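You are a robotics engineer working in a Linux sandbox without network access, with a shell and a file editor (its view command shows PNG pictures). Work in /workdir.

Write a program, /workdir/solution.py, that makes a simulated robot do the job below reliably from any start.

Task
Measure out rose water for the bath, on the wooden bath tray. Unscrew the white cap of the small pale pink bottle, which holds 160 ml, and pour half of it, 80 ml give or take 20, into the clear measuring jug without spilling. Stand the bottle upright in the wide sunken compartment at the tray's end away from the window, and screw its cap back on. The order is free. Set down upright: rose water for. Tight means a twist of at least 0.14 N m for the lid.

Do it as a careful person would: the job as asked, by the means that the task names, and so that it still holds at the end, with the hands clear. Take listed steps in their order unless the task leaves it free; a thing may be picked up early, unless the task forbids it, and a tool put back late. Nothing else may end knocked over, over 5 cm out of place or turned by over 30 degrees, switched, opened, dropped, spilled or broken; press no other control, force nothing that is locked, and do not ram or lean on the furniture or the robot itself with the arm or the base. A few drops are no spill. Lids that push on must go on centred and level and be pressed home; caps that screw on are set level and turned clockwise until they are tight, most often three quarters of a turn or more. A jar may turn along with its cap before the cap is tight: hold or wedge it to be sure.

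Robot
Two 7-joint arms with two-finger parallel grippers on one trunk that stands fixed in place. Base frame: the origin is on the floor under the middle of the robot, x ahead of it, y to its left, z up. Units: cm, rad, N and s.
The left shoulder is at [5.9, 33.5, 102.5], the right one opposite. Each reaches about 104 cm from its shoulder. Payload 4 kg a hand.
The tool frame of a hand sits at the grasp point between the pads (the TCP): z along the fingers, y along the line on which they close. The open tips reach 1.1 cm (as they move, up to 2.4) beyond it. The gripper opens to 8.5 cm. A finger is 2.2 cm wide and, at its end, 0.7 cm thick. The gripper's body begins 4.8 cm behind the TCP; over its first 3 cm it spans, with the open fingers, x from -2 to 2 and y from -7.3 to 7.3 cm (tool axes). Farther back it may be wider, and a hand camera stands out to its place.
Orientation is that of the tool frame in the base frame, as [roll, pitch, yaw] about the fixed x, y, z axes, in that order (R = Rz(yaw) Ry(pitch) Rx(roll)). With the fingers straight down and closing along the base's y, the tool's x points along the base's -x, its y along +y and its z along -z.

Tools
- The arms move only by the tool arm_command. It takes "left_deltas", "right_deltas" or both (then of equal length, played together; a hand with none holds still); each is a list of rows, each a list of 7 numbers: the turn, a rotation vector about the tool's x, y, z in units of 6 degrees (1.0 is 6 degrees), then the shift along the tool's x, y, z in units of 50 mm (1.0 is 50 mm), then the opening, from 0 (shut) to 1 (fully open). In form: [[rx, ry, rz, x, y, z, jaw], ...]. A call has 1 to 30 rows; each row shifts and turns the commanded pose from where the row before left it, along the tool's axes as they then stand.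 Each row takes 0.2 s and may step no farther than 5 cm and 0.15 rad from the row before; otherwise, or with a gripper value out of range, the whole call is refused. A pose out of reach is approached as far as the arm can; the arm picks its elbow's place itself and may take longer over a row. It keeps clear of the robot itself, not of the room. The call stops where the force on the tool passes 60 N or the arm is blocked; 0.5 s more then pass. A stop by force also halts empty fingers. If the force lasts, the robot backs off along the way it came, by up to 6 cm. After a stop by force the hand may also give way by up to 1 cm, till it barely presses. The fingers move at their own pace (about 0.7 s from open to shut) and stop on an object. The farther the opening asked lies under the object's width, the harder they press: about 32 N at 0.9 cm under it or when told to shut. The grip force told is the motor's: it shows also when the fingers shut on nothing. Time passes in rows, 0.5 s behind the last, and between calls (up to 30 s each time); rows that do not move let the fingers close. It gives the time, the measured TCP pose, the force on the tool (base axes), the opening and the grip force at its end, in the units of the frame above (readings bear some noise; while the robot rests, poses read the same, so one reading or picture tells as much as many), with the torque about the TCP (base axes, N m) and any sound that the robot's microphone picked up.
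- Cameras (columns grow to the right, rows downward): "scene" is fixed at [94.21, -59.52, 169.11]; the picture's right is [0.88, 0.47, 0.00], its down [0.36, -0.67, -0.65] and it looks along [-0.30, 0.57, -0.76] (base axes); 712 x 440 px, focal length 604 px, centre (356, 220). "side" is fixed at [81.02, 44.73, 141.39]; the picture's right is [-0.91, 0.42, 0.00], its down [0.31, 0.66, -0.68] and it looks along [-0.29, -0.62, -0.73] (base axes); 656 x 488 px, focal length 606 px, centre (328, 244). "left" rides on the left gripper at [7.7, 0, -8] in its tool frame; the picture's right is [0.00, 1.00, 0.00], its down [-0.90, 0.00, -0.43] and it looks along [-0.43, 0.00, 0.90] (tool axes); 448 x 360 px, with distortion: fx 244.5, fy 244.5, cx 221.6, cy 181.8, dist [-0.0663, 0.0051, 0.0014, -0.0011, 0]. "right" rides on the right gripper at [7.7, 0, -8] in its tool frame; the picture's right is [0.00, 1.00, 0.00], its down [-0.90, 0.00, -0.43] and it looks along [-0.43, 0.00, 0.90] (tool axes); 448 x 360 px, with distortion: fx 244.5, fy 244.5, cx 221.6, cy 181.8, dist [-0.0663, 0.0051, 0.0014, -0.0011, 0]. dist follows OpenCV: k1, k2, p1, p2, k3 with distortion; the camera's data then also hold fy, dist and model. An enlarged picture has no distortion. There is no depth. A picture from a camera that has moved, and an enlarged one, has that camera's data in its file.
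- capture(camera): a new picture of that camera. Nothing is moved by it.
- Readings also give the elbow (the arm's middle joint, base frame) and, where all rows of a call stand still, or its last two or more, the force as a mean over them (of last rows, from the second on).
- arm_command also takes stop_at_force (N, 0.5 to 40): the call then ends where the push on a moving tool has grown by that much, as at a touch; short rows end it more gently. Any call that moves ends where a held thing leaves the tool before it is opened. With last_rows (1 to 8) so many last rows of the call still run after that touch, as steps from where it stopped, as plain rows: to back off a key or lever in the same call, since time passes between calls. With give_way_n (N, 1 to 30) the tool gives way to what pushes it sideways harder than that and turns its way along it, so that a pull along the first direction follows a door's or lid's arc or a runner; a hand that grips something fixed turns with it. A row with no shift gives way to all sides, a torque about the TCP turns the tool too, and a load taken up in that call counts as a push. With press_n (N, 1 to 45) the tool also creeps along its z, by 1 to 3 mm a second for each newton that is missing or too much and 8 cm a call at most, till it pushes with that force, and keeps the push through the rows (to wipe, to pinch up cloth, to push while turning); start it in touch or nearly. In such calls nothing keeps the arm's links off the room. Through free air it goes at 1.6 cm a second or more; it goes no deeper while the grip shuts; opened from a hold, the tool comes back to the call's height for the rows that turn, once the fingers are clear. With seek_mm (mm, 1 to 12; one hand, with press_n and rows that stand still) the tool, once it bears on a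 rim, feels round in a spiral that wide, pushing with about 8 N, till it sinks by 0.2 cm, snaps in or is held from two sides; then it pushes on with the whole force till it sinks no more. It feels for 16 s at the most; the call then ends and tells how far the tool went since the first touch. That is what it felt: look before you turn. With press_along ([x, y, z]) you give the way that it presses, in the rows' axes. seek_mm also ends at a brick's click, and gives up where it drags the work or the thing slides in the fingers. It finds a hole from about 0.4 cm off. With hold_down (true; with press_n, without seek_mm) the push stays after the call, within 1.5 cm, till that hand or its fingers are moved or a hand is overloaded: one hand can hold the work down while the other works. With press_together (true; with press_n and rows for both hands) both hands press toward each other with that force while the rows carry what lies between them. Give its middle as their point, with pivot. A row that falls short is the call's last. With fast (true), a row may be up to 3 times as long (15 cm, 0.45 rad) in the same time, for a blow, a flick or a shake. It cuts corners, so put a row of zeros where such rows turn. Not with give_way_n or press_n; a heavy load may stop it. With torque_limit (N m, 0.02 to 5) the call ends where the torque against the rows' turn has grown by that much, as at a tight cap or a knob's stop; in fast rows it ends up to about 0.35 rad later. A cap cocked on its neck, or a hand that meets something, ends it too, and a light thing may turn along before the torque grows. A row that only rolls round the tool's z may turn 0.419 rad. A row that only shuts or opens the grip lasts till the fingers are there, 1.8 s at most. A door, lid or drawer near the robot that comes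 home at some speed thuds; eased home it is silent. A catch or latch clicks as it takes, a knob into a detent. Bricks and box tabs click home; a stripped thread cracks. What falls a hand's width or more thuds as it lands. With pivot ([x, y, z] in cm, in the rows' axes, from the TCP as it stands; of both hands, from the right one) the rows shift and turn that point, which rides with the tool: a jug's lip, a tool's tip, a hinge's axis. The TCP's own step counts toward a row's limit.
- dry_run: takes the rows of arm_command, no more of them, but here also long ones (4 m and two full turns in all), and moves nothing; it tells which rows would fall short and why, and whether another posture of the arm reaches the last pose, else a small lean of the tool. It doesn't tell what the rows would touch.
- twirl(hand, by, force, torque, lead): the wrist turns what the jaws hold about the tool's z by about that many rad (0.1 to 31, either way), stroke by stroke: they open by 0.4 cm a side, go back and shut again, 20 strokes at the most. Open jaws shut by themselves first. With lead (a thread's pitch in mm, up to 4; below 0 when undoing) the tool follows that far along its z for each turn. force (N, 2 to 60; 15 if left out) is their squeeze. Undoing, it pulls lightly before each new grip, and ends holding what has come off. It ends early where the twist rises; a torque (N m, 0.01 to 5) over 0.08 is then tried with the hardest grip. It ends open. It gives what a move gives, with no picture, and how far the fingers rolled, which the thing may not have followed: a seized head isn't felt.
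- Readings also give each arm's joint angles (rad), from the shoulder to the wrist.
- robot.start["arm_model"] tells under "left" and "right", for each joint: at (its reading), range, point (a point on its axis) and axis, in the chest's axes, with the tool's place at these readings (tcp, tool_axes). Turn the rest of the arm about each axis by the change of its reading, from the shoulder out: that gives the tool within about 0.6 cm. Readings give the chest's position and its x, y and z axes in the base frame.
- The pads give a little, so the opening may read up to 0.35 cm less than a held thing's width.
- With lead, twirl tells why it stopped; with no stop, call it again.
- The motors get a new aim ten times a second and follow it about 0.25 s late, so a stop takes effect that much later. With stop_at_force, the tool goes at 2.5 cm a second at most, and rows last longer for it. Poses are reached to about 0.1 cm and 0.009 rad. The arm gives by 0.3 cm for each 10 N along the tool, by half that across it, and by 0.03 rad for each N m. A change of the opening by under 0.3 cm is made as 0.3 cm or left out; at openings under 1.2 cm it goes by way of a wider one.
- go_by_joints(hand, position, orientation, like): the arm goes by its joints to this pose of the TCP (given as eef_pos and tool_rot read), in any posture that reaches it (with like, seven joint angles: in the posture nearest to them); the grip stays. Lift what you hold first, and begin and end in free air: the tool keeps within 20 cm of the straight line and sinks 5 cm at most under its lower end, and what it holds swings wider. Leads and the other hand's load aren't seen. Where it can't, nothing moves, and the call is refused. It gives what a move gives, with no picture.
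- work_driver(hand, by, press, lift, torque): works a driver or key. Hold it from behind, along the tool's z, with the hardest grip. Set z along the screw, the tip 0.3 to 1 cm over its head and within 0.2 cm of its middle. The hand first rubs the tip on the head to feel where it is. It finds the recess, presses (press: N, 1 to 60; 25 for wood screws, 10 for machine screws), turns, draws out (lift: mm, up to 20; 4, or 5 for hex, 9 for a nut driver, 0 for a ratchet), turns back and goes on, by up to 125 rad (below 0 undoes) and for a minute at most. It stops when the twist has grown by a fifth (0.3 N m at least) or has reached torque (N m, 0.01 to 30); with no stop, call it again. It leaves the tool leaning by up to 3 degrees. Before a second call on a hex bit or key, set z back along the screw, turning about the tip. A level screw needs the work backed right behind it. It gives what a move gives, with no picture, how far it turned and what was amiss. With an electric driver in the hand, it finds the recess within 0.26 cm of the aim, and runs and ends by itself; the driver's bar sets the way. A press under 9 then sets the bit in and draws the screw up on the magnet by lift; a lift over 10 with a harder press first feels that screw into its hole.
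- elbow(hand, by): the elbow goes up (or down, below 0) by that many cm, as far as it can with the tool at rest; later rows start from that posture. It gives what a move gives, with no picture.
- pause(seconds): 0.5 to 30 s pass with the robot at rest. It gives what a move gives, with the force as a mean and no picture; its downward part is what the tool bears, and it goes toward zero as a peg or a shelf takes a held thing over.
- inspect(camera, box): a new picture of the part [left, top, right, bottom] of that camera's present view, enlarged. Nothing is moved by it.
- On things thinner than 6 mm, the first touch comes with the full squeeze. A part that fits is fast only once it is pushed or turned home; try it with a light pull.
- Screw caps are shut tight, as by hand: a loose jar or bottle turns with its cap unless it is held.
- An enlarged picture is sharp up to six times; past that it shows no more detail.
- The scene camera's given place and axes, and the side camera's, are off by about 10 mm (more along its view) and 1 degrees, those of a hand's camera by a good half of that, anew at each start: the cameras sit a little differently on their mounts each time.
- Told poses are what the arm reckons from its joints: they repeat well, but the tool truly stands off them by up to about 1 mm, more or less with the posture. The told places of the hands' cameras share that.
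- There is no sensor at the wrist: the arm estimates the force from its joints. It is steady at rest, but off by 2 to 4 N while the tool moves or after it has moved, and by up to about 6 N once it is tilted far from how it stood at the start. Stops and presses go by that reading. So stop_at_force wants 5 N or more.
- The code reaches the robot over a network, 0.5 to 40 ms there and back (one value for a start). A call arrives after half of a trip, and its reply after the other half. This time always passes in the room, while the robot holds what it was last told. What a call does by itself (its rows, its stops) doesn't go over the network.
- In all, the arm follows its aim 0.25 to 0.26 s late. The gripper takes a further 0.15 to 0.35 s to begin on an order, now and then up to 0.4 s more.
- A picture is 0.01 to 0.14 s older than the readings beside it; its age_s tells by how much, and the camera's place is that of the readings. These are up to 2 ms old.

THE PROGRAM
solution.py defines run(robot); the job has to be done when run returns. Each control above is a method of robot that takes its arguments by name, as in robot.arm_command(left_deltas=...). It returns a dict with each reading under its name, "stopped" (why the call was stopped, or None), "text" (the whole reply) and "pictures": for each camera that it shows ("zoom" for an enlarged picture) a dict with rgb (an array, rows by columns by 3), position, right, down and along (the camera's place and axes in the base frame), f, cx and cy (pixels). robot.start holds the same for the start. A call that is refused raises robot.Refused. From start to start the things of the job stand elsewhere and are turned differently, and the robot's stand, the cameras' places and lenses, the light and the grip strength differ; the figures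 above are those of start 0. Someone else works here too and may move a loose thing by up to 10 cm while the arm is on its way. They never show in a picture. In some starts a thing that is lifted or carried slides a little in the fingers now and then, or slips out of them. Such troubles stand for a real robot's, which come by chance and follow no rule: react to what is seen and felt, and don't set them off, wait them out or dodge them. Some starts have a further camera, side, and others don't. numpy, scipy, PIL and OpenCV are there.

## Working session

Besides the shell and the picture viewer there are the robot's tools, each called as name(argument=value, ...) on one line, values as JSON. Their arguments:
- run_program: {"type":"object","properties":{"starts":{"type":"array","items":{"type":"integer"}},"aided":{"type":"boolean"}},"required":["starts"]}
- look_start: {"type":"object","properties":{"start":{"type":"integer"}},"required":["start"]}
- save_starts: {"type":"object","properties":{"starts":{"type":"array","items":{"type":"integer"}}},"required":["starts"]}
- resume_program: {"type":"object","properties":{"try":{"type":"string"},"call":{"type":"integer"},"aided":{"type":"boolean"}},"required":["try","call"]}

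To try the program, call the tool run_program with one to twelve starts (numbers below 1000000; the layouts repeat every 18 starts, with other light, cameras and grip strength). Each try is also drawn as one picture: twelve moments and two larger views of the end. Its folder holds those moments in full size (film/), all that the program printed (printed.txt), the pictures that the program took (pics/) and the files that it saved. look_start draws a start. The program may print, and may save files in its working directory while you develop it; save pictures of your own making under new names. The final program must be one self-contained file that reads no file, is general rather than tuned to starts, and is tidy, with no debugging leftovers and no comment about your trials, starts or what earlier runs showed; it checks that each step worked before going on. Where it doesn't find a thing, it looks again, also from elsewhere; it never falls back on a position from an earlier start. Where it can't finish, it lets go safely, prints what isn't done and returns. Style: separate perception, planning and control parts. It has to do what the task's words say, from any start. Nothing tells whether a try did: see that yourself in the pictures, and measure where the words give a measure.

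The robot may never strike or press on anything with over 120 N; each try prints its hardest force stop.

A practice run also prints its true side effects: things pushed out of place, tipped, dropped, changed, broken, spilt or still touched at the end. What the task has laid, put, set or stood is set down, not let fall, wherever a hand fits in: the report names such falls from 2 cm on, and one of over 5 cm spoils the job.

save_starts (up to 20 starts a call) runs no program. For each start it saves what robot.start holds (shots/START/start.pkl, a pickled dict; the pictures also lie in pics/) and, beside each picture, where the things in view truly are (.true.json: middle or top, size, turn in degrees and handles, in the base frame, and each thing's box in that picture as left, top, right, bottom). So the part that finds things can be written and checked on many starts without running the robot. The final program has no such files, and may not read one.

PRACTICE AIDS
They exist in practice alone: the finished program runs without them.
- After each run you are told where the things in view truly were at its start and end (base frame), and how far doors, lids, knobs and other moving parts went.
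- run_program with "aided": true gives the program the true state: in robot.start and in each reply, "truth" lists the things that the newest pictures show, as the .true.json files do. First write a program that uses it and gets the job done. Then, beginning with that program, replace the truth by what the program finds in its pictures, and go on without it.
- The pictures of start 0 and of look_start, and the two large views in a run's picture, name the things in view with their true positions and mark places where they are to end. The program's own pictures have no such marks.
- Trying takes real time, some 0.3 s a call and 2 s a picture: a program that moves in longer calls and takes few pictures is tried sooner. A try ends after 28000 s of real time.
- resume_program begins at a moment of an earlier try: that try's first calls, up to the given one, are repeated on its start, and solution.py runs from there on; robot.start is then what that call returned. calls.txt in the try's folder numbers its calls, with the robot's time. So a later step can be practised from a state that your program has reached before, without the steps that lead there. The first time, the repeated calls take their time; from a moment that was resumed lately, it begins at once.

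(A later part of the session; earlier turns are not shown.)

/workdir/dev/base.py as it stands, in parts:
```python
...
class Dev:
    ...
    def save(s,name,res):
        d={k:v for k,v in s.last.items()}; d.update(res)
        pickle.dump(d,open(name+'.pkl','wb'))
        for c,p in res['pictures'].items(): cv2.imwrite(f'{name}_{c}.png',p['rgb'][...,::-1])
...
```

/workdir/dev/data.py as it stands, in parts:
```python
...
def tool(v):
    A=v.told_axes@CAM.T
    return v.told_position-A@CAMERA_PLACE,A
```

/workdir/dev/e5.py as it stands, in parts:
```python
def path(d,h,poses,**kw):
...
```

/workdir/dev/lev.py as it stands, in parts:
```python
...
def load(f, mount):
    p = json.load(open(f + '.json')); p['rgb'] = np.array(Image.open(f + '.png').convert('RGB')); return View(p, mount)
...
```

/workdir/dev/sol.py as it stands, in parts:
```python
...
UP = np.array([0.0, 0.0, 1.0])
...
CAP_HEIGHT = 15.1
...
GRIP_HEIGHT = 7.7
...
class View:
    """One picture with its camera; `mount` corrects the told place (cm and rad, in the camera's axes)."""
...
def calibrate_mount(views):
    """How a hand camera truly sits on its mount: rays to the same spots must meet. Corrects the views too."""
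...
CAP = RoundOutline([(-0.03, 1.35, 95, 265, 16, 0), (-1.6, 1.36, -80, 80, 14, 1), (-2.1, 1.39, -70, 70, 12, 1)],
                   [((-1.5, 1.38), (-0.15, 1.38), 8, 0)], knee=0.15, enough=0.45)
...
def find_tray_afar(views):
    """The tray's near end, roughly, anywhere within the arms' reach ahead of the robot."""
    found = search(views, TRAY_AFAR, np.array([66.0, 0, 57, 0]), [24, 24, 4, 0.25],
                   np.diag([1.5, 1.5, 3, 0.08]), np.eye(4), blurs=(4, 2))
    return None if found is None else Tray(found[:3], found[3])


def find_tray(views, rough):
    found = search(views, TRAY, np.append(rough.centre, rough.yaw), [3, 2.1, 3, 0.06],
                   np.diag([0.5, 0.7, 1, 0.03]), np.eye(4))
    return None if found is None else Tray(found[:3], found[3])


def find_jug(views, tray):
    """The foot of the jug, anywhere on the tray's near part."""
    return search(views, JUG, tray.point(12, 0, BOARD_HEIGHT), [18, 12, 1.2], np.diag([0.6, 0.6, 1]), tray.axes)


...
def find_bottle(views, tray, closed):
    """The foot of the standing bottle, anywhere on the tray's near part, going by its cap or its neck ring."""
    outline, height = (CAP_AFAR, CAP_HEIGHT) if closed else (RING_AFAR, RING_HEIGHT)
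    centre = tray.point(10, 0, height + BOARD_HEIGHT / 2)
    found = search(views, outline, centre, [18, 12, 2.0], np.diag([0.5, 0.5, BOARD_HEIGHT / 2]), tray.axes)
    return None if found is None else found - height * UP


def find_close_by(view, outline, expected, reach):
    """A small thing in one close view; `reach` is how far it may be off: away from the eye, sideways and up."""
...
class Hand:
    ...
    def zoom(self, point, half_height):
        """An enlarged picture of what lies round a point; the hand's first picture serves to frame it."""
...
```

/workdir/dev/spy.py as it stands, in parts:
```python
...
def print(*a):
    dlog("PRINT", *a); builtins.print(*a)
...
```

```bash
cd /workdir; sed -n 940,1328p solution.py
```

```text
        if level is None:
            self.hand.grip(BODY_OPENING)
            for _ in range(2):
                self.hand.shift(0.3 * UP - 1.5 * self.hand.axes[:, 2])
                level = level or look()
            if not self.close():
                self.take()
        return level

    def take(self):
        """Closes the hand round the standing bottle; if things aren't as expected, they are surveyed anew."""
        for _ in range(4):
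            if self.approach() and self.close():
                return
            self.find_anew()
        raise Unfinished("the bottle could not be gripped")

    def find_anew(self):
        self.let_go()
        self.foot = self.scene.find_things(self.closed)

    def approach(self):
        """Brings the open fingers round the bottle, looking for it again at each stage of the way in."""
        axes = side_axes(grasp_azimuth(self.foot, self.scene.jug))
        self.hand.opening = BODY_OPENING
        for short, reach, tolerance in ((STANDOFF, 4.5, 3.0), (6, 3.0, 1.5), (0, 1.5, 1.2)):
            self.hand.move(self.foot + GRIP_HEIGHT * UP - short * axes[:, 2], axes)
            if not self.sight_standing(reach, tolerance):
                return False
            if short == STANDOFF and self.scene.jug_in_doubt(self.hand, enough=0.36):
                return False
        return True

    def close(self):
        """Shuts the fingers on the bottle that stands between them, and notes how it sits."""
        self.held_axis, self.swung = UP @ side_axes(0), False
        self.hand.move(self.foot + GRIP_HEIGHT * UP, self.upright_axes(), step=1.0)
        self.hand.grip(0)
        seen = self.held_by_body and self.sight_standing(0.8, 1.0)
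        self.held_foot = self.hand.local(self.foot)
        return seen

    def let_go(self):
        """Opens the fingers and draws the hand back from the bottle."""
        self.hand.grip(BODY_OPENING)
        fingers = unit(flat(self.hand.axes[:, 2]))
        self.hand.shift(-max(STANDOFF - (self.foot - self.hand.position) @ fingers, 0) * fingers)

    def bring(self, feet, azimuths=None, step=1.0, **options):
        """Takes the upright bottle's foot through the places; True if it got there and still sits well."""
        if not self.held:
            return False
        all_axes = [self.upright_axes(azimuth) for azimuth in azimuths or [None] * len(feet)]
        poses = [(foot - axes @ self.held_foot, axes) for foot, axes in zip(feet, all_axes)]
        stopped = self.hand.travel(poses, step, **options)
        return self.sight_held() and not stopped

    def lift_to(self, height):
        return self.bring([flat(self.foot) + height * UP])

    def lower(self, place):
        """Lowers the held bottle onto a place of the tray till it bears; False if it hangs on an edge."""
        floor = self.scene.tray.centre[2]
        hover = flat(place) + (floor + CARRY_HEIGHT) * UP
        movable = self.held_by_body or self.foot[2] > floor + 0.9
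        if self.foot[2] > hover[2] + 0.5 or (movable and np.linalg.norm(flat(self.foot - place)) > 0.4):
            height = max(self.foot[2], hover[2])
            self.bring([flat(self.foot) + height * UP, flat(place) + height * UP, hover])
            if np.linalg.norm(flat(self.foot - place)) > 0.4:
                self.bring([hover])
        elif self.tilt > SETTLING_TILT:
            self.bring([self.foot + 0.5 * UP])
        if self.held:
            highest_foot = max(self.foot[2], self.hand.position[2] - GRIP_HEIGHT)
            self.hand.feel_toward(self.hand.position - (highest_foot - place[2] + 1.2) * UP)
        self.sight_held()
        return not self.held or self.foot[2] < place[2] + BOARD_HEIGHT / 2

    def set_down(self, place):
        """Stands the bottle at a place, lets it settle upright and grips it afresh, also if it has slipped out."""
        if not any(self.lower(place + along * self.scene.tray.axes[:, 0]) for along in (0, -1.2, 1.2)):
            raise Unfinished("the bottle would not stand level on the tray")
        was_held = self.held
        self.hand.grip(BODY_OPENING)
        self.hand.stay(4)
        if not (was_held and self.sight_standing(1.5, 1.2) and self.close()):
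            self.foot = self.scene.tray.ground_under(self.foot)
            self.let_go()
            self.take()

    def carry(self, spot):
        """Carries the standing bottle just above the tray, round the jug, to above a spot; True if it got there.

        It goes in short legs and stops at any drag, so that a bottle that slides down is not pulled over the board.
        """
        azimuth = np.arctan2(self.hand.axes[1, 2], self.hand.axes[0, 2])
        route = carry_route(self.foot, azimuth, spot, self.scene.tray, self.scene.jug)
        height = self.scene.tray.centre[2] + CARRY_HEIGHT + (0 if route else JUG_HEIGHT)
        if not self.lift_to(height):
            return False
        for leg in in_legs(route or [(spot, WORK_AZIMUTH)], 3.0):
            places, azimuths = zip(*leg)
            if not self.bring([flat(place) + height * UP for place in places], azimuths, stop_at_force=9):
                return False
        return True

    def stand_at(self, spot):
        """Stands the bottle at a spot in the compartment, and keeps hold of it."""
        for _ in range(10):
            if self.scene.tray.sunken_at(self.foot) and np.linalg.norm(self.foot - spot) < 1.3:
                return
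            self.set_down(spot if self.carry(spot) else firm_place(self.scene.tray, self.foot))
        raise Unfinished("the bottle could not be stood in the compartment")

    def tip(self, lean):
        """Tips the standing bottle from upright by a small turn, on the edge of its foot."""
        axes = lean @ self.upright_axes(WORK_AZIMUTH)
        foot = self.point(0) + BOTTLE_RADIUS * (np.linalg.norm(lean[:2, 2]) - np.linalg.norm(self.lean[:2, 2])) * UP
        self.hand.move(foot - axes @ self.held_foot, axes)
        self.lean = lean

    def measure(self):
        """Where the foot of the held bottle is, as exactly as its cap or its neck ring shows it."""
        for reach in ([0.8, 0.5, 1.2], [1.5, 1.0, 2.0]):
            if self.sight(self.point(0), reach):
                return self.foot
        raise Unfinished(f"the bottle's {'cap' if self.closed else 'neck'} was not seen")


class Cap:
    """The cap, as the left hand takes it off the bottle, keeps it and puts it back."""

    def __init__(self, hand, bottle):
        self.hand, self.bottle = hand, bottle
        self.tight_height = None
        self.seat = self.seat_axes = self.joints = None

    @property
    def held(self):
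        return self.hand.holds(CAP_WIDTHS)

    @property
    def axis(self):
        return self.bottle.lean[:, 2]

    @property
    def waypoint(self):
        """A point above and beside the bottle, by which the hand comes and goes."""
        return self.bottle.point(CAP_HEIGHT) + np.array([-7.0, 11.0, 16.0])

    def find_top(self):
        """The cap's top as the left hand finds it. Two views half a turn apart cancel its camera's error."""
        top = self.bottle.foot + CAP_HEIGHT * self.axis
        axes = self.bottle.lean @ down_axes(WORK_AZIMUTH + np.pi)
        self.hand.opening = CAP_OPENING + 1
        self.hand.shift(self.waypoint - self.hand.position, step=3.0)
        self.hand.hop(top + 12 * self.axis - 3 * unit(flat(top - self.hand.model.shoulder)), axes, CAP_POSTURE)
        sightings = []
        for roll in (0, -np.pi / 2, -np.pi):
            self.hand.move(top + 4 * self.axis, axes @ turn(roll * UP))
            if roll != -np.pi / 2:
                view = self.hand.zoom(top, 4.0)
                found = find_close_by(view, replace(CAP, lean=self.bottle.lean), top, [2.0, 1.3, 2.2])
                if found is not None:
                    ray = found - view.position
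                    sightings.append(view.position + ray * ((top - view.position) @ self.axis) / (ray @ self.axis))
        if len(sightings) == 2 and np.linalg.norm(np.mean(sightings, 0) - top) < 1.2:
            return np.mean(sightings, 0)
        return top

    def let_go(self):
        """Opens the fingers and rises off the cap."""
        self.hand.grip(CAP_OPENING)
        self.hand.shift(5 * self.axis, step=1.0)

    def take_off(self):
        """Unscrews the cap and lifts it off the neck, noting where the hand stood as it came free."""
        for _ in range(4):
            self.hand.move(self.find_top() + CAP_GRIP_DEPTH * self.axis, step=1.0)
            self.hand.grip(0)
            if self.held and "come off" in self.hand.twirl(-1, force=30, torque=1.5)[1]:
                free, self.seat_axes = self.hand.position, self.hand.axes
                self.hand.shift(5 * self.axis, step=1.0)
                if self.held:
                    self.bottle.closed = False
                    self.seat = free - self.bottle.measure()
                    return
            self.let_go()
            self.bottle.measure()
        raise Unfinished("the cap would not come off")

    def unscrew(self):
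        """Takes the cap off the held bottle and out of the way."""
        closed_foot = self.bottle.measure()
        self.take_off()
        self.tight_height = (closed_foot - self.bottle.foot) @ self.axis
        self.hand.move(self.waypoint)
        self.joints = self.hand.joints

    def screw_on(self):
        """Puts the cap back and turns it tight; one that doesn't come down as far as it sat is taken off again."""
        self.hand.hop(self.waypoint, self.seat_axes, self.joints)
        for attempt in range(3):
            if attempt:
                self.take_off()
            open_foot = self.bottle.measure()
            self.set_on_neck(open_foot + self.seat)
            rolled, stopped = self.hand.twirl(1, force=20, torque=CAP_TORQUE)
            self.let_go()
            self.bottle.closed = True
            if not self.bottle.sight(open_foot + (self.tight_height + 0.6) * self.axis, [1.0, 0.6, 0.9]):
                self.bottle.closed = False
                break
            gap = (self.bottle.foot - open_foot) @ self.axis - self.tight_height
            if "torque asked for" in stopped and rolled > THREAD_TURN - 0.7 and gap < 0.25:
                self.hand.move(self.waypoint)
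                return
        raise Unfinished("the cap would not screw on tight")

    def set_on_neck(self, seat):
        """Lowers the cap till it bears, feels round in case that is on the rim, and lets it rest on its thread."""
        def height():
            return (self.hand.position - seat) @ self.axis

        self.hand.move(seat + 5 * self.axis, self.seat_axes)
        self.hand.move(seat + 2 * self.axis, self.seat_axes, step=1.0)
        if not self.held or not self.hand.feel_toward(seat - 2.4 * self.axis):
            raise Unfinished("the cap did not meet the neck")
        touch, touch_height = self.hand.position, height()
        for width in (6, 10) if touch_height > -0.25 else (6,):
            self.hand.stay(2, press_n=8, seek_mm=width)
            if height() < touch_height - 0.5:
                break
            self.hand.move(touch, self.seat_axes, step=0.3)
        if height() > 0.35:
            raise Unfinished("the cap would not go onto the neck")
        self.hand.grip(CAP_OPENING)
        self.hand.shift(-(height() + 0.5) * self.axis)

    def lay_down(self):
        """Lays the cap on a free place of the tray; the fingers point away from the shoulder to reach it."""
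        scene, shoulder = self.bottle.scene, self.hand.model.shoulder
        place = free_place(scene.tray, [self.bottle.foot, scene.jug], shoulder)
        axes = tipping(unit(flat(shoulder - place)), np.radians(35)) @ self.hand.axes
        self.hand.shift(max(place[2] + 30 - self.hand.position[2], 0) * UP)
        self.hand.travel([(flat(place) + self.hand.position[2] * UP, axes), (place + 5 * UP, axes)], stop_at_force=10)
        self.hand.feel_toward(place + UP)
        self.hand.grip(CAP_OPENING)
        self.hand.shift(20 * UP)


# ======================================================================================================
# The job
# ======================================================================================================


class Job:
    """The steps of the job in their order, and the list of those that aren't done."""

    POURING, STANDING, CLOSING = "pouring half of the rose water", "standing the bottle", "screwing the cap on tight"

    def __init__(self, robot):
        self.troubles = (Unfinished, robot.Refused)
        self.left, self.right = Hand(robot, "left"), Hand(robot, "right")
        self.scene = Scene(self.right)
        self.bottle = Bottle(self.right, self.scene)
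        self.cap = Cap(self.left, self.bottle)
        self.spot = self.lean = None
        self.undone = [self.POURING, self.STANDING]

    def do(self):
        self.attempt(self.work)
        self.attempt(self.release_bottle)
        self.attempt(self.release_cap)
        print("Not done: " + "; ".join(self.undone) if self.undone else "Done.")

    def attempt(self, step, *arguments):
        try:
            step(*arguments)
        except self.troubles as trouble:
            print("Trouble:", trouble)

    def work(self):
        self.make_room()
        self.bottle.foot = self.scene.survey()
        self.bottle.take()
        first_level = self.bottle.read_level()
        self.spot, self.lean = standing_spot(self.scene.tray, self.scene.jug, self.left.model)
        self.bottle.stand_at(self.spot)
        self.undone.append(self.CLOSING)
        self.work_on_cap(self.cap.unscrew)
        self.attempt(self.measure_out, first_level)
        if not self.bottle.held:
            self.bottle.take()
        self.bottle.stand_at(self.spot)
        self.work_on_cap(self.cap.screw_on)
        self.undone.remove(self.CLOSING)

    def make_room(self):
        """Takes the left hand aside, out of the way of the right hand's survey."""
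        self.left.shift(np.array([0.0, max(28 - self.left.position[1], 0.0), 0.0]), step=3.0)

    def work_on_cap(self, step):
        """Runs a step of the left hand with the bottle leaning toward it as far as its reach asks."""
        self.bottle.tip(self.lean)
        try:
            step()
        finally:
            self.bottle.tip(np.eye(3))

    def measure_out(self, first_level):
        """Pours till half is out, going by the level in the bottle after each pour."""
        keep = (FULL_ML if first_level is None else liquid_below(0, first_level)) - POUR_ML
        aim = keep
        for _ in range(10):
            if not self.pour(pour_tilt(aim)):
                continue
            level = self.bottle.read_level()
            if level is None:
                raise Unfinished("the level in the bottle could not be read after the pour")
            short = liquid_below(0, level) - keep
            if short < -ALLOWED_ML:
                raise Unfinished(f"{POUR_ML - short:.0f} ml went into the jug")
            if short < 0.6 * ALLOWED_ML:
                self.undone.remove(self.POURING)
                return
            aim -= min(short - 5, 12)
        raise Unfinished("the pours did not bring enough into the jug")

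    def pour(self, tilt):
        """Carries the bottle to the jug, tips it and stands it back; False if it never came to the tipping."""
        bottle, scene = self.bottle, self.scene
        self.left.hop(*jug_watch_pose(scene.jug, np.radians(-65)), WATCH_POSTURE)
        over_jug = scene.jug[2] + JUG_HEIGHT + 2.5
        lifted = bottle.lift_to(self.spot[2] + 2) and bottle.lift_to(over_jug)
        lined_up = lifted and self.line_up()
        jug_lost = lined_up and scene.jug_in_doubt(self.left, enough=0.48)
        if lined_up and not jug_lost:
            self.tip_out(tilt)
        if lifted:
            bottle.bring([flat(bottle.foot) + over_jug * UP, flat(self.spot) + over_jug * UP],
                         [None, WORK_AZIMUTH], step=2.0)
        bottle.set_down(self.spot)
        if jug_lost:
            bottle.find_anew()
            bottle.take()
        bottle.stand_at(self.spot)
        return lined_up and not jug_lost

    def pour_poses(self, tilts):
        return [pour_pose(self.scene.jug, tilt, self.bottle.held_foot, self.bottle.held_axis) for tilt in tilts]

    def line_up(self):
        """Brings the upright bottle beside the jug's mouth; True if it got there and still sits well."""
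        stopped = self.right.travel(self.pour_poses([0]))
        return self.bottle.sight_held() and not stopped

    def tip_out(self, tilt):
        """Tips the bottle over the jug, slowly once the stream is near, waits for it to die down and rights it."""
        steep = np.radians(60)
        tilts = np.append(np.linspace(0, steep, 16)[1:], np.linspace(steep, tilt, 16)[1:])
        if not self.right.follow(self.pour_poses(tilts)):
            self.right.follow(self.pour_poses([tilt] * 25))
        self.right.travel(self.pour_poses(np.linspace(self.bottle.tilt, 0, 25)[1:]))
        self.bottle.sight_held()

    def release_bottle(self):
        """Leaves the bottle standing, checks from a step back that it does, and lifts the hand clear."""
        bottle = self.bottle
        if bottle.foot is None:
            return
        ground = self.scene.tray.ground_under(bottle.foot)
        if bottle.held and bottle.foot[2] > ground[2] + 0.9:
            bottle.lower(ground if self.spot is None else self.spot)
        bottle.let_go()
        if bottle.sight_standing(3.0, 3.0) and self.scene.tray.sunken_at(bottle.foot):
            self.undone.remove(self.STANDING)
        self.right.shift(10 * UP)

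    def release_cap(self):
        if self.cap.held and not self.bottle.closed:
            self.right.shift(np.array([0.0, -15.0, 20.0]))
            self.cap.lay_down()
        elif self.left.opening == 0:
            self.cap.let_go()


def run(robot):
    Job(robot).do()
```

View /workdir/runs/044_start7401/film.png

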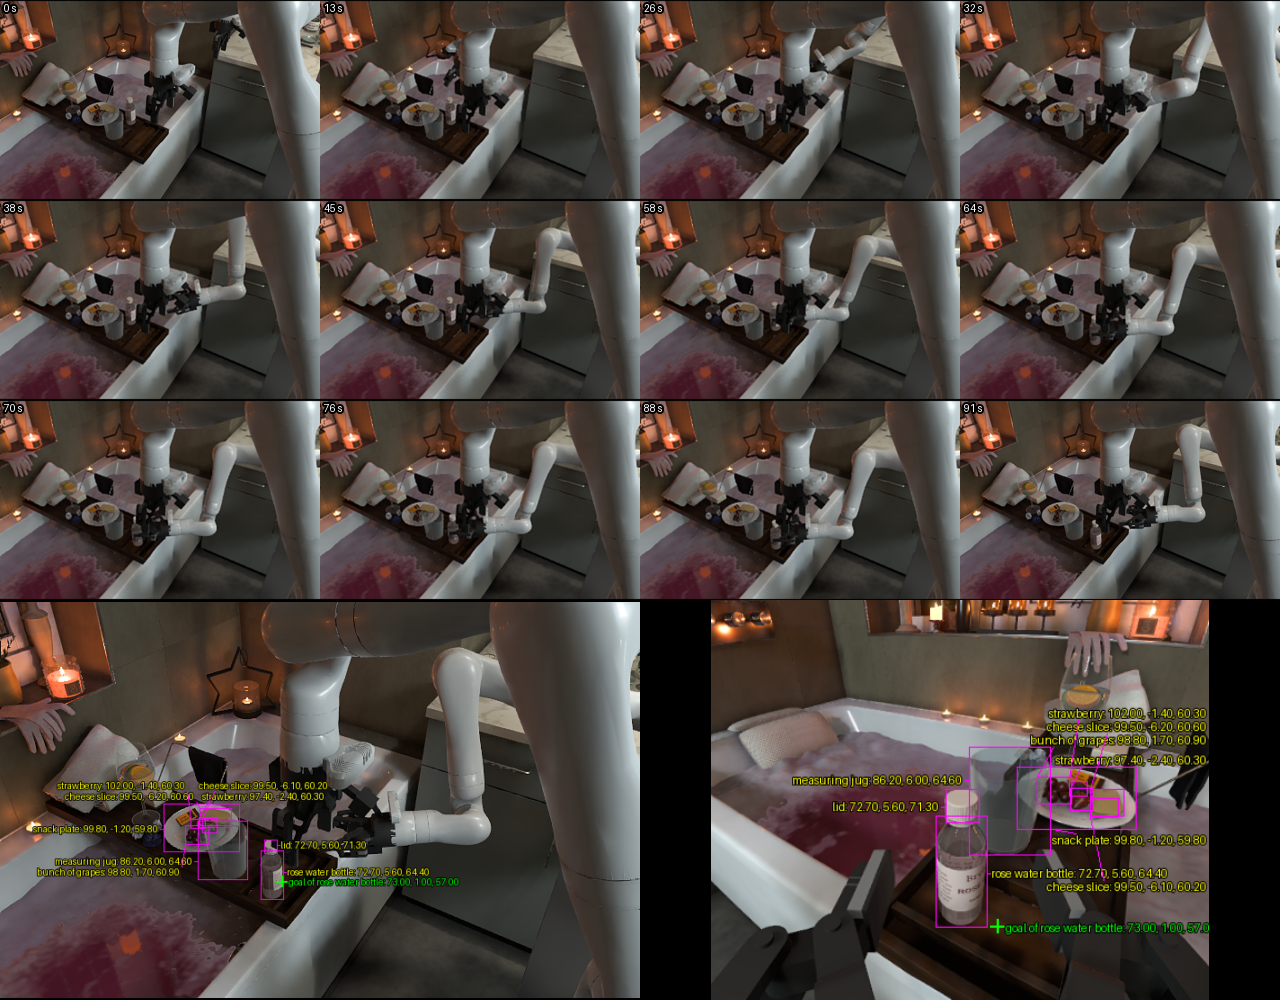

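```bash
cd /workdir; ls runs/044_start7401 runs/044_start7401/pics; cat dev/build.sh; ls dev; cat dev/probe.py; sed -n 1,80p dev/spy.py
```

```text
runs/044_start7401:
calls.txt
film
film.png
pics
printed.txt
solution.py

runs/044_start7401/pics:
000_left.json
000_left.png
000_right.json
000_right.png
000_scene.json
000_scene.png
000_side.json
000_side.png
004_right.json
004_right.png
007_right.json
007_right.png
010_right.json
010_right.png
013_right.json
013_right.png
015_right.json
015_right.png
017_right.json
017_right.png
020_right.json
020_right.png
023_zoom.json
023_zoom.png
024_right.json
024_right.png
026_zoom.json
026_zoom.png
028_zoom.json
028_zoom.png
032_zoom.json
032_zoom.png
033_zoom.json
033_zoom.png
035_zoom.json
035_zoom.png
037_zoom.json
037_zoom.png
039_zoom.json
039_zoom.png
042_zoom.json
042_zoom.png
044_zoom.json
044_zoom.png
046_zoom.json
046_zoom.png
049_zoom.json
049_zoom.png
051_zoom.json
051_zoom.png
054_zoom.json
054_zoom.png
056_zoom.json
056_zoom.png
059_zoom.json
059_zoom.png
061_zoom.json
061_zoom.png
064_zoom.json
064_zoom.png
066_zoom.json
066_zoom.png
070_zoom.json
070_zoom.png
#!/bin/sh
# build.sh [hook ...] : solution.py = program + logging harness + test hooks
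cd /workdir; cat dev/sol.py dev/spy.py > solution.py
for h in "$@"; do cat dev/hook_$h.py >> solution.py; done
python3 -m py_compile solution.py
base.py
brief.sh
build.sh
data.py
e1.py
e2.py
e3.py
e4.py
e5.py
e6.py
e7.py
events.py
hook_at5202.py
hook_at6304.py
hook_bail.py
hook_drag.py
hook_exact.py
hook_first.py
hook_jug.py
hook_loop.py
hook_lost.py
hook_moved.py
hook_peek.py
hook_poses.py
hook_redo.py
hook_refuse.py
hook_short.py
kin.py
lev.py
lev2.py
lev3.py
lev4.py
lev5.py
m.png
margins.py
mont.py
mounts.pkl
off.py
p_view.py
probe.py
probe_tail.py
show.py
sol.py
sol_v1.py
sol_v22.py
sol_v28.py
sol_v32.py
sol_v44.py
spy.py
sw.py
sw2.py
sw3.py
import numpy as np
def run(robot):
    r = robot.capture(camera="right")
    s = robot.start
    print({k: s[k] for k in s if k.startswith("right") or k in ("time", "stopped")})
    print(s["text"][:600])
    for cam in ("right", "scene", "side", "left"):
        try: r = robot.capture(camera=cam)
        except Exception as e: continue
        for t in r["truth"]:
            if t["name"] in ("rose water bottle", "lid"): print(cam, {k: t[k] for k in ("name", "centre", "tilt", "yaw")})


# ---------------------------------------------------------------- development harness (not part of the final file)
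import copy, builtins, pickle, time, traceback, sys
np.set_printoptions(precision=2, suppress=True, linewidth=220)
_log = open("log.txt", "w")
def dlog(*a):
    builtins.print(*a, file=_log); _log.flush()
def print(*a):
    dlog("PRINT", *a); builtins.print(*a)
def _truth(reply):
    t = reply.get("truth") or []
    T = {x["name"]: x for x in t}
    out = ""
    for key, name in (("B", "rose water bottle"), ("L", "lid"), ("J", "measuring jug")):
        if name in T: out += f" {key}{T[name]['centre']}t{T[name]['tilt']}y{T[name]['yaw']:.0f}"
    return out
def _where():
    return ">".join(f.name for f in traceback.extract_stack() if f.filename == __file__ or f.filename.endswith("solution.py") if not f.name.startswith(("_", "<")) and f.name not in ("run", "do", "call", "follow", "traced", "attempt", "work", "work_on_cap", "travel", "zoom", "find", "sight"))
class Spy:
    def __init__(s, robot):
        s._r = robot; s.n = 0; s.start = robot.start; s.Refused = robot.Refused; s.pic = 0
    def __getattr__(s, name):
        f = getattr(s._r, name)
        def call(**k):
            s.n += 1
            try: r = f(**k)
            except Exception as e:
                dlog(s.n, _where(), name, "REFUSED", e); raise
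            side = k.get("hand") or k.get("camera") or ("left" if "left_deltas" in k else "right")
            if name in ("capture", "inspect"):
                pickle.dump({**r, "where": _where(), "side": side, "mount": getattr(_job, side).mount if side in ("left", "right") else None, "foot": _job.bottle.foot, "closed": _job.bottle.closed, "lean": _job.bottle.lean, "tray": _job.scene.tray and (_job.scene.tray.centre, _job.scene.tray.yaw)}, open(f"p{s.n:03d}.pkl", "wb"))
                dlog(s.n, _where(), name, side, _truth(r))
            else:
                extra = [l for l in r["text"].split("\n") if not l.startswith(("left_", "right_", "chest", "time", "truth")) and "joints allow" not in l]
                dlog(s.n, f"t{r['time']}", _where(), side, r[side + "_eef_pos"], "w", r[side + "_width"], "F", r[side + "_wrist_force"], "q", np.round(r[side + "_joint angles"], 2), _truth(r), extra if extra else "")
            return r
        return call
_search = search
def search(views, outline, centre, reach, grain, axes, blurs=(2, 1)):
    name = "SWUNG" if isinstance(outline, SwingingOutline) else [k for k, v in globals().items() if isinstance(v, type(outline)) and getattr(v, "arcs", None) is getattr(outline, "arcs", None) and getattr(v, "edges", None) is getattr(outline, "edges", None)][0]
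    t = time.process_time()
    weak = copy.copy(outline); weak.enough = -1
    place = _search(views, weak, centre, reach, grain, axes, blurs)
    score = support(views, outline, place[None], blurs[-1])[0]
    dlog("    search", name, place, "off", place - centre, f"score {score:.2f}", "" if score >= outline.enough else "REJECTED", f"{time.process_time() - t:.1f}s")
    return place if score >= outline.enough else None
_calibrate = calibrate_mount
def calibrate_mount(views):
    m = _calibrate(views); dlog("    mount", m[:3], np.degrees(m[3:])); return m
_find_level = find_level
def find_level(*a):
    v = _find_level(*a); dlog("    level", v, v and f"{liquid_below(0, v):.0f} ml"); return v
_Job = Job
def Job(robot):
    global _job
    _job = _Job(robot); return _job
_run = run
def run(robot):
    pickle.dump(robot.start, open("p000.pkl", "wb"))
    try: _run(Spy(robot))
    except Exception:
        dlog(traceback.format_exc()); raise
```

```bash
cd /workdir; dev/build.sh; python3 - <<'E'
from PIL import Image
import glob
fs=sorted(glob.glob('runs/044_start7401/pics/*zoom.png'))[3:]
ims=[Image.open(f).convert('RGB').resize((256,206)) for f in fs]
W=Image.new('RGB',(256*6,206*3))
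from PIL import ImageDraw
for i,(f,m) in enumerate(zip(fs,ims)):
    ImageDraw.Draw(m).text((3,3),f[-12:-9],fill='yellow'); W.paste(m,((i%6)*256,(i//6)*206))
W.save('dev/m.png')
E
```

```text
(no output)
```

View /workdir/dev/m.png

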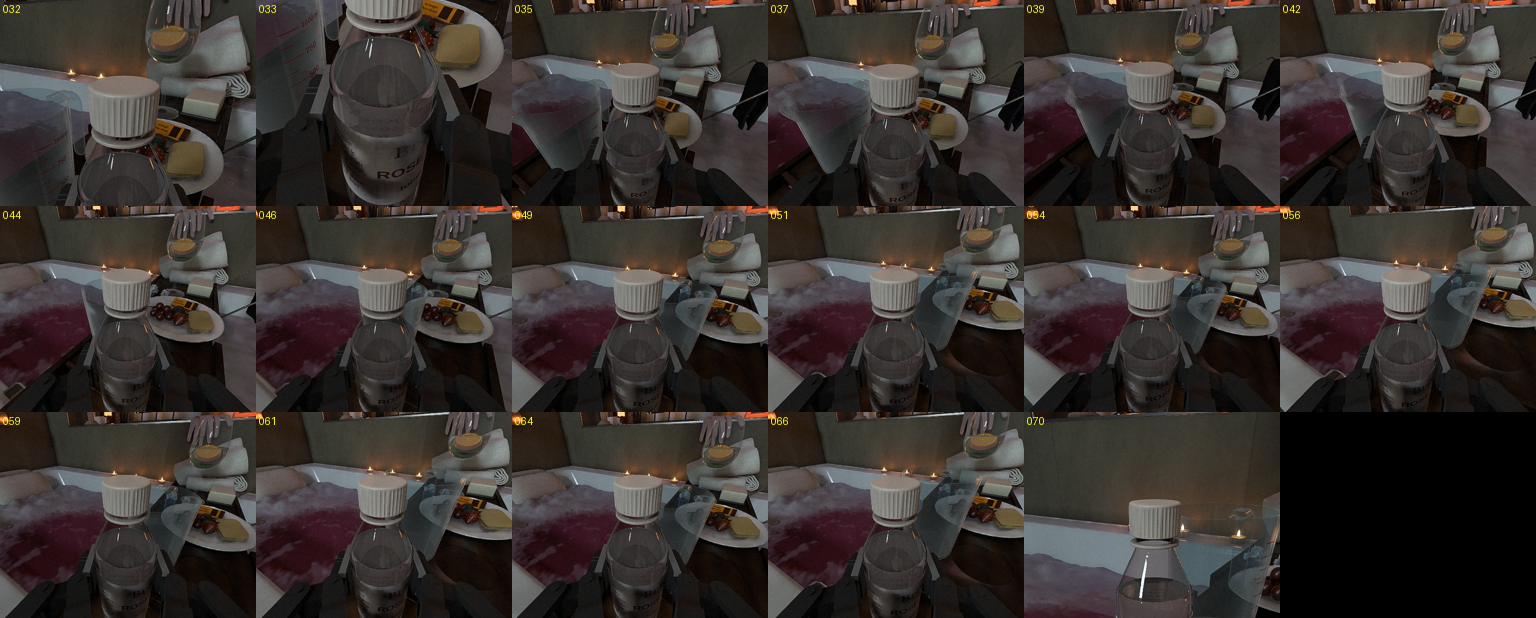

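run_program(starts=[7401,7411], aided=true)

```text
start 7401: the program ran to its end; ended at 218 s after 108 calls; force stops 0; side effects: none; picture: runs/045_start7401/film.png
truly, at the start (base frame, cm): rose water bottle middle [83.5, -5.3, 66.2], turned 2.0 degrees; measuring jug middle [86.2, 6.0, 64.6], turned 0.0 degrees; bath tray's end compartment top [73.0, 1.0, 57.0], turned -90.0 degrees
truly, at the end (base frame, cm): rose water bottle middle [72.2, 5.9, 64.4], turned 1.0 degrees; measuring jug middle [86.2, 6.0, 64.6], turned 0.0 degrees; bath tray's end compartment top [73.0, 1.0, 57.0], turned -90.0 degrees; lid middle [72.2, 5.9, 71.3], turned 19.0 degrees; strawberry middle [97.4, -2.4, 60.3], turned 70.0 degrees; bunch of grapes middle [98.8, 1.7, 60.9], turned -80.0 degrees; cheese slice middle [99.5, -6.2, 60.6], turned -78.0 degrees; cheese slice middle [99.5, -6.1, 60.2], turned -83.0 degrees; snack plate middle [99.8, -1.2, 59.8], turned -90.0 degrees; strawberry middle [102.0, -1.4, 60.3], turned -78.0 degrees
truly, parts that move: wire book rest turns from 0 (shut) to 35 (open) degrees: -0 at the start, -0 to -0 on the way, -0 at the end
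Done.

start 7411: the program ran to its end; ended at 227 s after 107 calls; force stops 0; side effects: none; picture: runs/045_start7411/film.png
truly, at the start (base frame, cm): rose water bottle middle [80.6, -6.3, 66.2], turned -102.0 degrees; measuring jug middle [86.2, 6.0, 64.6], turned 0.0 degrees; bath tray's end compartment top [73.0, 1.0, 57.0], turned -90.0 degrees; lid middle [80.7, -6.3, 73.2], turned -102.0 degrees
truly, at the end (base frame, cm): rose water bottle middle [72.8, 5.9, 64.4], turned -105.0 degrees; measuring jug middle [86.2, 6.0, 64.6], turned 0.0 degrees; bath tray's end compartment top [73.0, 1.0, 57.0], turned -90.0 degrees; lid middle [72.8, 5.9, 71.3], turned -84.0 degrees; strawberry middle [97.4, -2.4, 60.3], turned 70.0 degrees; bunch of grapes middle [98.8, 1.7, 60.9], turned -80.0 degrees; cheese slice middle [99.5, -6.2, 60.6], turned -78.0 degrees; cheese slice middle [99.5, -6.1, 60.2], turned -83.0 degrees; snack plate middle [99.8, -1.2, 59.8], turned -90.0 degrees; strawberry middle [102.0, -1.4, 60.3], turned -78.0 degrees
truly, parts that move: wire book rest turns from 0 (shut) to 35 (open) degrees: -0 at the start, -0 to -0 on the way, -0 at the end
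Done.
```

```bash
cd /workdir; cat runs/044_start7401/pics/051_zoom.json; echo; cat runs/044_start7401/pics/004_right.json; echo; cat dev/data.py; head -c 5000 runs/045_start7401/log.txt | cut -c1-200
```

```text
{"position": [66.62, 2.02, 73.65], "right": [0.5046, -0.8633, -0.001], "down": [-0.4576, -0.2664, -0.8483], "along": [0.7321, 0.4285, -0.5294], "f": 231.4, "cx": 212.9, "cy": 192.5, "age_s": 0.037}
{"position": [80.63, -0.58, 99.87], "right": [0.0105, -1.0, -0.0002], "down": [-0.9992, -0.0104, -0.0386], "along": [0.0386, 0.0006, -0.9993], "f": 244.5, "cx": 221.6, "cy": 181.8, "fy": 244.5, "dist": [-0.0663, 0.0051, 0.0014, -0.0011, 0], "model": "radial", "age_s": 0.015}
import sys,pickle,glob,time; sys.path.insert(0,'/workdir/dev')
import sol
from sol import *
np.set_printoptions(precision=2, suppress=True, linewidth=220)
def items(pattern,where,kind=None):
    for f in sorted(glob.glob(f'/workdir/runs/{pattern}/p[0-9][0-9][0-9].pkl')):
        if f.endswith('p000.pkl'): continue
        d=pickle.load(open(f,'rb'))
        if 'foot' in d and all(w in d.get('where','') for w in where.split('&')):
            d['name']=f.split('/')[-2]+':'+f[-7:-4]
            d['view']=View(list(d['pictures'].values())[0],d['mount'])
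            d['T']={t['name']:t for t in d.get('truth') or []}
            yield d
def canvas(v,gamma=0.75): return np.ascontiguousarray((255*(v.rgb/255.)**gamma).astype(np.uint8)[...,::-1])
def draw(im,v,O,g,col=(0,255,0)):
    for q in v.project(O(np.array(g,float)[None],v.position)[0][0]):
        if np.abs(q).max()<5000: cv2.circle(im,(int(q[0]*16),int(q[1]*16)),16,col,-1,cv2.LINE_AA,4)
    return im
def grid(ims,cols=3,size=(448,360),out='/tmp/v.png'):
    ims=[cv2.resize(i,size,interpolation=cv2.INTER_AREA) for i in ims]
    while len(ims)%cols: ims.append(0*ims[0])
    cv2.imwrite(out,np.vstack([np.hstack(ims[i:i+cols]) for i in range(0,len(ims),cols)]))
def label(im,t): cv2.putText(im,t,(4,16),0,0.55,(0,255,255),1); return im
CAM=np.column_stack([[0,1,0],np.cross(unit(CAMERA_SIGHT),[0,1,0]),unit(CAMERA_SIGHT)])
def tool(v):
    A=v.told_axes@CAM.T
    return v.told_position-A@CAMERA_PLACE,A
1 t0.9 make_room>shift left [49.08, 27.97, 100.11] w 8.51 F [2.4, 0.3, 1.8] q [-0.36  0.42 -0.7   1.58  0.28  1.24  2.76]  B[83.5, -5.3, 66.2]t0y2 J[86.2, 6.0, 64.6]t0y0 
    search TRAY_AFAR [73.08  1.31 56.91  0.01] off [ 7.08  1.31 -0.09  0.01] score 0.60  1.3s
2 t12.8 survey>look_from_all_sides>swing>swing right [77.55, -0.62, 89.27] w 8.51 F [2.4, 0.9, 0.2] q [ 0.39  1.03 -0.35  0.83  0.66  0.96 -0.8 ]  B[83.5, -5.3, 66.2]t0y2 L[83.5, -5.3, 73.1]t0y2 J[86.
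3 survey>look_from_all_sides>look capture right  B[83.5, -5.3, 66.2]t0y2 L[83.5, -5.3, 73.1]t0y2 J[86.2, 6.0, 64.6]t0y0
4 t19.6 survey>look_from_all_sides>swing>swing right [79.37, -8.32, 86.36] w 8.51 F [0.3, 0.4, 1.2] q [ 0.09  1.12 -0.08  0.76 -0.56  1.04  1.35]  B[83.5, -5.3, 66.2]t0y2 L[83.5, -5.3, 73.1]t0y2 J[86.
5 survey>look_from_all_sides>look capture right  B[83.5, -5.3, 66.2]t0y2 L[83.5, -5.3, 73.1]t0y2 J[86.2, 6.0, 64.6]t0y0
6 t25.8 survey>look_from_all_sides>swing>swing right [70.96, -12.03, 82.49] w 8.51 F [3.6, 1.6, 0.0] q [ 0.02  0.9  -0.08  1.75  1.13 -0.58 -0.52]  B[83.5, -5.3, 66.2]t0y2 L[83.5, -5.3, 73.1]t0y2 J[86
7 survey>look_from_all_sides>look capture right  B[83.5, -5.3, 66.2]t0y2 L[83.5, -5.3, 73.1]t0y2 J[86.2, 6.0, 64.6]t0y0
8 t32.0 survey>look_from_all_sides>swing>swing right [65.65, -2.2, 79.62] w 8.51 F [3.0, 1.8, 1.6] q [ 0.46  1.02 -0.35  1.86 -0.79 -0.96  0.49]  B[83.5, -5.3, 66.2]t0y2 L[83.5, -5.3, 73.1]t0y2 J[86.2
9 survey>look_from_all_sides>look capture right  B[83.5, -5.3, 66.2]t0y2 L[83.5, -5.3, 73.1]t0y2 J[86.2, 6.0, 64.6]t0y0
10 t34.2 survey>look_from_all_sides>swing>swing right [69.33, -17.43, 85.4] w 8.51 F [2.2, 2.0, 1.2] q [ 0.09  0.75 -0.26  1.95 -0.45 -0.47  0.48]  B[83.5, -5.3, 66.2]t0y2 L[83.5, -5.3, 73.1]t0y2 J[86
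11 survey>look_from_all_sides>look capture right  B[83.5, -5.3, 66.2]t0y2 L[83.5, -5.3, 73.1]t0y2 J[86.2, 6.0, 64.6]t0y0
12 t36.0 survey>look_from_all_sides>swing>swing right [78.1, -6.13, 86.93] w 8.51 F [2.8, 2.1, -0.7] q [ 0.22  0.98 -0.29  1.71 -0.29 -0.76  0.4 ]  B[83.5, -5.3, 66.2]t0y2 L[83.5, -5.3, 73.1]t0y2 J[86
13 survey>look_from_all_sides>look capture right  B[83.5, -5.3, 66.2]t0y2 L[83.5, -5.3, 73.1]t0y2 J[86.2, 6.0, 64.6]t0y0
14 t38.6 survey>look_from_all_sides>swing>swing right [64.7, -10.05, 74.74] w 8.51 F [2.5, 2.2, 1.2] q [ 0.16  1.25 -0.13  2.07  0.24 -1.37  0.17]  B[83.5, -5.3, 66.2]t0y2 L[83.5, -5.3, 73.1]t0y2 J[86
15 survey>look_from_all_sides>look capture right  B[83.5, -5.3, 66.2]t0y2 L[83.5, -5.3, 73.1]t0y2 J[86.2, 6.0, 64.6]t0y0
    mount [-0.37 -0.45 -0.82] [-0.29 -0.11 -0.16]
    search TRAY [72.94  1.16 57.28  0.  ] off [-0.14 -0.15  0.38 -0.01] score 0.51  1.2s
    search JUG [84.87  6.09 59.27] off [-0.06  4.91  0.19] score 0.60  1.0s
    search CAP_AFAR [83.56 -5.06 74.15] off [ 0.62 -6.23  0.87] score 0.58  0.9s
16 t44.4 take>approach>move right [73.29, -11.04, 68.2] w 6.62 F [3.1, 2.4, -0.6] q [ 0.09  1.56 -0.09  1.62  0.42 -1.44  0.09]  B[83.5, -5.3, 66.2]t0y2 L[83.5, -5.3, 73.1]t0y2 J[86.2, 6.0, 64.6]t0y0 
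17 take>approach>sight_standing inspect right  B[83.5, -5.3, 66.2]t0y2 L[83.5, -5.3, 73.1]t0y2 J[86.2, 6.0, 64.6]t0y0
    search CAP [83.47 -5.24 74.25] off [-0.08 -0.18  0.07] score 0.66  0.5s
18 take>approach>jug_in_doubt>look capture right  B[83.5, -5.3, 66.2]t0y2 L[83.5, -5.3, 73.1]t0y2 J[86.2, 6.0, 64.6]t0y0
    search JUG [84.39  5.55 59.32] off [-0.49 -0.54  0.06] score 0.53  0.1s
19 t46.2 take>approach>move right [78.25, -8.16, 67.57] w 6.62 F [2.3, 2.8, -0.7] q [ 0.13  1.58 -0.1   1.42  0.39 -1.28  0.05]  B[83.5, -5.3, 66.2]t0y2 L[83.5, -5.3, 73.1]t0y2 J[86.2, 6.0, 64.6]t0y0 
20 take>approach>sight_standing inspect right  B[83.5, -5.3, 66.2]t0y2 L[83.5, -5.3, 73.1]t0y2 J[86.2, 6.0, 64.6]t0y0
    search CAP [83.36 -5.29 74.29] off [-0.12 -0.06  0.11] score 0.65  0.4s
21 t47.7 take>approach>move right [83.33, -5.34, 66.83] w 6.62 F [2.6, 2.1, 0.2] q [ 0.17  1.63 -0.12  1.19  0.38 -1.11 -0.01]  B[83.5, -5.3, 66.2]t0y2 L[83.5, -5.3, 73.1]t0y2 J[86.2, 6.0, 64.6]t0y0 
22 take>approach>sight_standing inspect right  B[83.5, -5.3, 66.2]t0y2 L[83.5, -5.3, 73.1]t0y2 J[86.2, 6.0, 64.6]t0y0
    search CAP [83.31 -5.33 74.33] off [-0.04 -0.04  0.15] score 0.63  0.3s
23 t48.7 take>close>move right [83.35, -5.37, 66.97] w 6.62 F [2.5, 2.5, 0.1] q [ 0.17  1.62 -0.12  1.2   0.38 -1.09 -0.01]  B[83.5, -5.3, 66.2]t0y2 L[83.5, -5.3, 73.1]t0y2 J[86.2, 6.0, 64.6]t0y0 
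24 t50.5 take>close>grip>stay right [83.36, -5.37, 67.0] w 4.77 F [2.2, 1.9, -0.1] q [ 0.17  1.62 -0.12  1.2   0.38 -1.09 -0.01]  B[83.5, -5.3, 66.2]t0y3 L[83.5, -5.3, 73.1]t0y3 J[86.2, 6.0, 64.6]t0y0
25 take>close>sight_standing inspect right  B[83.5, -5.3, 66.2]t0y3 L[83.5, -5.3, 73.1]t0y3 J[86.2, 6.0, 64.6]t0y0
    search CAP [83.36 -5.3  74.28] off [0.04 0.03 0.1 ] score 0.69  0.2s
26 read_level>look inspect right  B[83.5, -5.3, 66.2]t0y3 L[83.5, -5.3, 73.1]t0y3 J[86.2, 6.
```

```bash
cd /workdir; cat > dev/replay.py <<'E'
import sys,json; sys.path.insert(0,'/workdir/dev')
from data import *
from PIL import Image
def pic(f):
    d=json.load(open(f[:-4]+'.json')); d['rgb']=np.array(Image.open(f).convert('RGB')); return d
def survey(run):
    P=f'/workdir/runs/{run}/pics/'
    first=View(pic(P+'000_right.png'))
    rough=find_tray_afar([first,View(pic(P+'000_left.png'))])
    fs=sorted(glob.glob(P+'*_right.png'))[1:8]
    views=[View(pic(f)) for f in fs]
    m=calibrate_mount([first]+views)
    tray=find_tray(views[:4],rough)
    return rough,m,tray,views
if __name__=='__main__':
    run=sys.argv[1]
    rough,m,tray,views=survey(run)
    print(rough,m[:3],np.degrees(m[3:]),tray)
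    print(find_jug(views[:4],tray),find_bottle(views[:4],tray,True))
    for f in sorted(glob.glob(f'/workdir/runs/{run}/pics/*zoom.png'))[3:]:
        v=View(pic(f),m); p,A=tool(v)
        c=find_close_by(v,CAP,p+(CAP_HEIGHT-GRIP_HEIGHT)*UP,[1.5,0.4,2.6])
        print(f[-12:],'tool',p,'foot',None if c is None else c-CAP_HEIGHT*UP)
E
python3 dev/replay.py 044_start7401; grep -n "lower\|feel" runs/045_start7401/log.txt | cut -c1-330
```

```text
Tray(centre=array([73.08,  1.31, 56.91]), yaw=np.float64(0.01)) [-0.43 -0.42 -0.89] [-0.27 -0.09 -0.28] Tray(centre=array([72.83,  0.81, 56.5 ]), yaw=np.float64(0.00625))
[84.83  6.15 59.3 ] [83.54 -5.05 59.09]
032_zoom.png tool [83.31 -5.32 66.86] foot [83.23 -5.21 59.21]
033_zoom.png tool [83.31 -5.32 66.86] foot None
035_zoom.png tool [83.24 -5.23 67.97] foot [83.15 -5.06 60.31]
037_zoom.png tool [81.71 -4.61 67.99] foot [81.55 -4.47 60.34]
039_zoom.png tool [79.68 -3.47 67.99] foot [79.54 -3.31 60.37]
042_zoom.png tool [78.17 -2.24 67.86] foot [78.03 -2.08 60.25]
044_zoom.png tool [76.58 -0.   67.85] foot [76.53  0.23 60.17]
046_zoom.png tool [75.08  2.23 68.03] foot [74.94  2.38 60.42]
049_zoom.png tool [72.61  5.67 67.85] foot [72.44  5.8  60.22]
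051_zoom.png tool [72.72  5.6  65.09] foot [72.62  5.75 57.45]
054_zoom.png tool [71.46  5.68 67.89] foot [71.43  5.86 60.22]
056_zoom.png tool [71.46  5.76 65.1 ] foot [71.41  5.93 57.46]
059_zoom.png tool [73.82  5.53 67.89] foot [73.8   5.71 60.23]
061_zoom.png tool [73.84  5.54 65.08] foot [73.79  5.71 57.42]
064_zoom.png tool [72.55  5.67 67.92] foot [72.6   5.93 60.21]
066_zoom.png tool [72.56  5.62 65.09] foot [72.59  5.87 57.39]
070_zoom.png tool [62.31 -0.37 65.06] foot None
59:41 t67.8 stand_at>set_down>lower>feel_toward right [72.86, 6.11, 65.24] w 4.77 F [2.4, 2.2, -0.7] q [ 0.38  1.65 -0.23  1.35  0.13 -1.29  0.21]  B[73.0, 6.2, 64.4]t1y3 L[72.9, 6.2, 71.4]t1y3 J[86.2, 6.0, 64.6]t0y0 ["stopped in row 22 (right hand): the force on the tool changed by as much as was asked; the commanded pose now l
60:42 stand_at>set_down>lower>sight_held inspect right  B[73.0, 6.2, 64.4]t1y3 L[72.9, 6.2, 71.4]t1y3 J[86.2, 6.0, 64.6]t0y0
110:79 t156.0 measure_out>pour>set_down>lower>bring right [72.24, 5.81, 68.88] w 4.77 F [3.2, 2.0, -2.2] q [ 0.38  1.56 -0.22  1.47  0.11 -1.31  0.21]  B[72.4, 5.9, 68.2]t0y3 L[78.3, 20.1, 92.9]t30y-96 J[86.2, 6.0, 64.6]t0y0 
111:80 measure_out>pour>set_down>lower>bring>sight_held inspect right  B[72.4, 5.9, 68.2]t0y3 L[78.3, 20.1, 92.9]t30y-96 J[86.2, 6.0, 64.6]t0y0
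113:81 t161.2 measure_out>pour>set_down>lower>feel_toward right [72.34, 5.78, 65.12] w 4.77 F [1.4, 3.0, 1.4] q [ 0.39  1.65 -0.21  1.37  0.13 -1.31  0.19]  B[72.5, 5.8, 64.4]t0y3 L[78.3, 20.1, 92.9]t30y-96 J[86.2, 6.0, 64.6]t0y0 ["stopped in row 23 (right hand): the force on the tool changed by as much as was asked; the command
114:82 measure_out>pour>set_down>lower>sight_held inspect right  B[72.5, 5.8, 64.4]t0y3 L[78.3, 20.1, 92.9]t30y-96 J[86.2, 6.0, 64.6]t0y0
132:95 t177.9 screw_on>set_on_neck>feel_toward left [72.46, 6.04, 74.54] w 2.66 F [-1.6, 0.4, 3.3] q [ 0.35  1.34 -0.14  0.45  0.13  1.35 -2.85]  B[72.4, 5.9, 64.4]t1y3 L[72.4, 5.9, 72.6]t1y-67 J[86.2, 6.0, 64.6]t0y0 ["stopped in row 11 (left hand): the force on the tool changed by as much as was asked; the commanded pose now li
```

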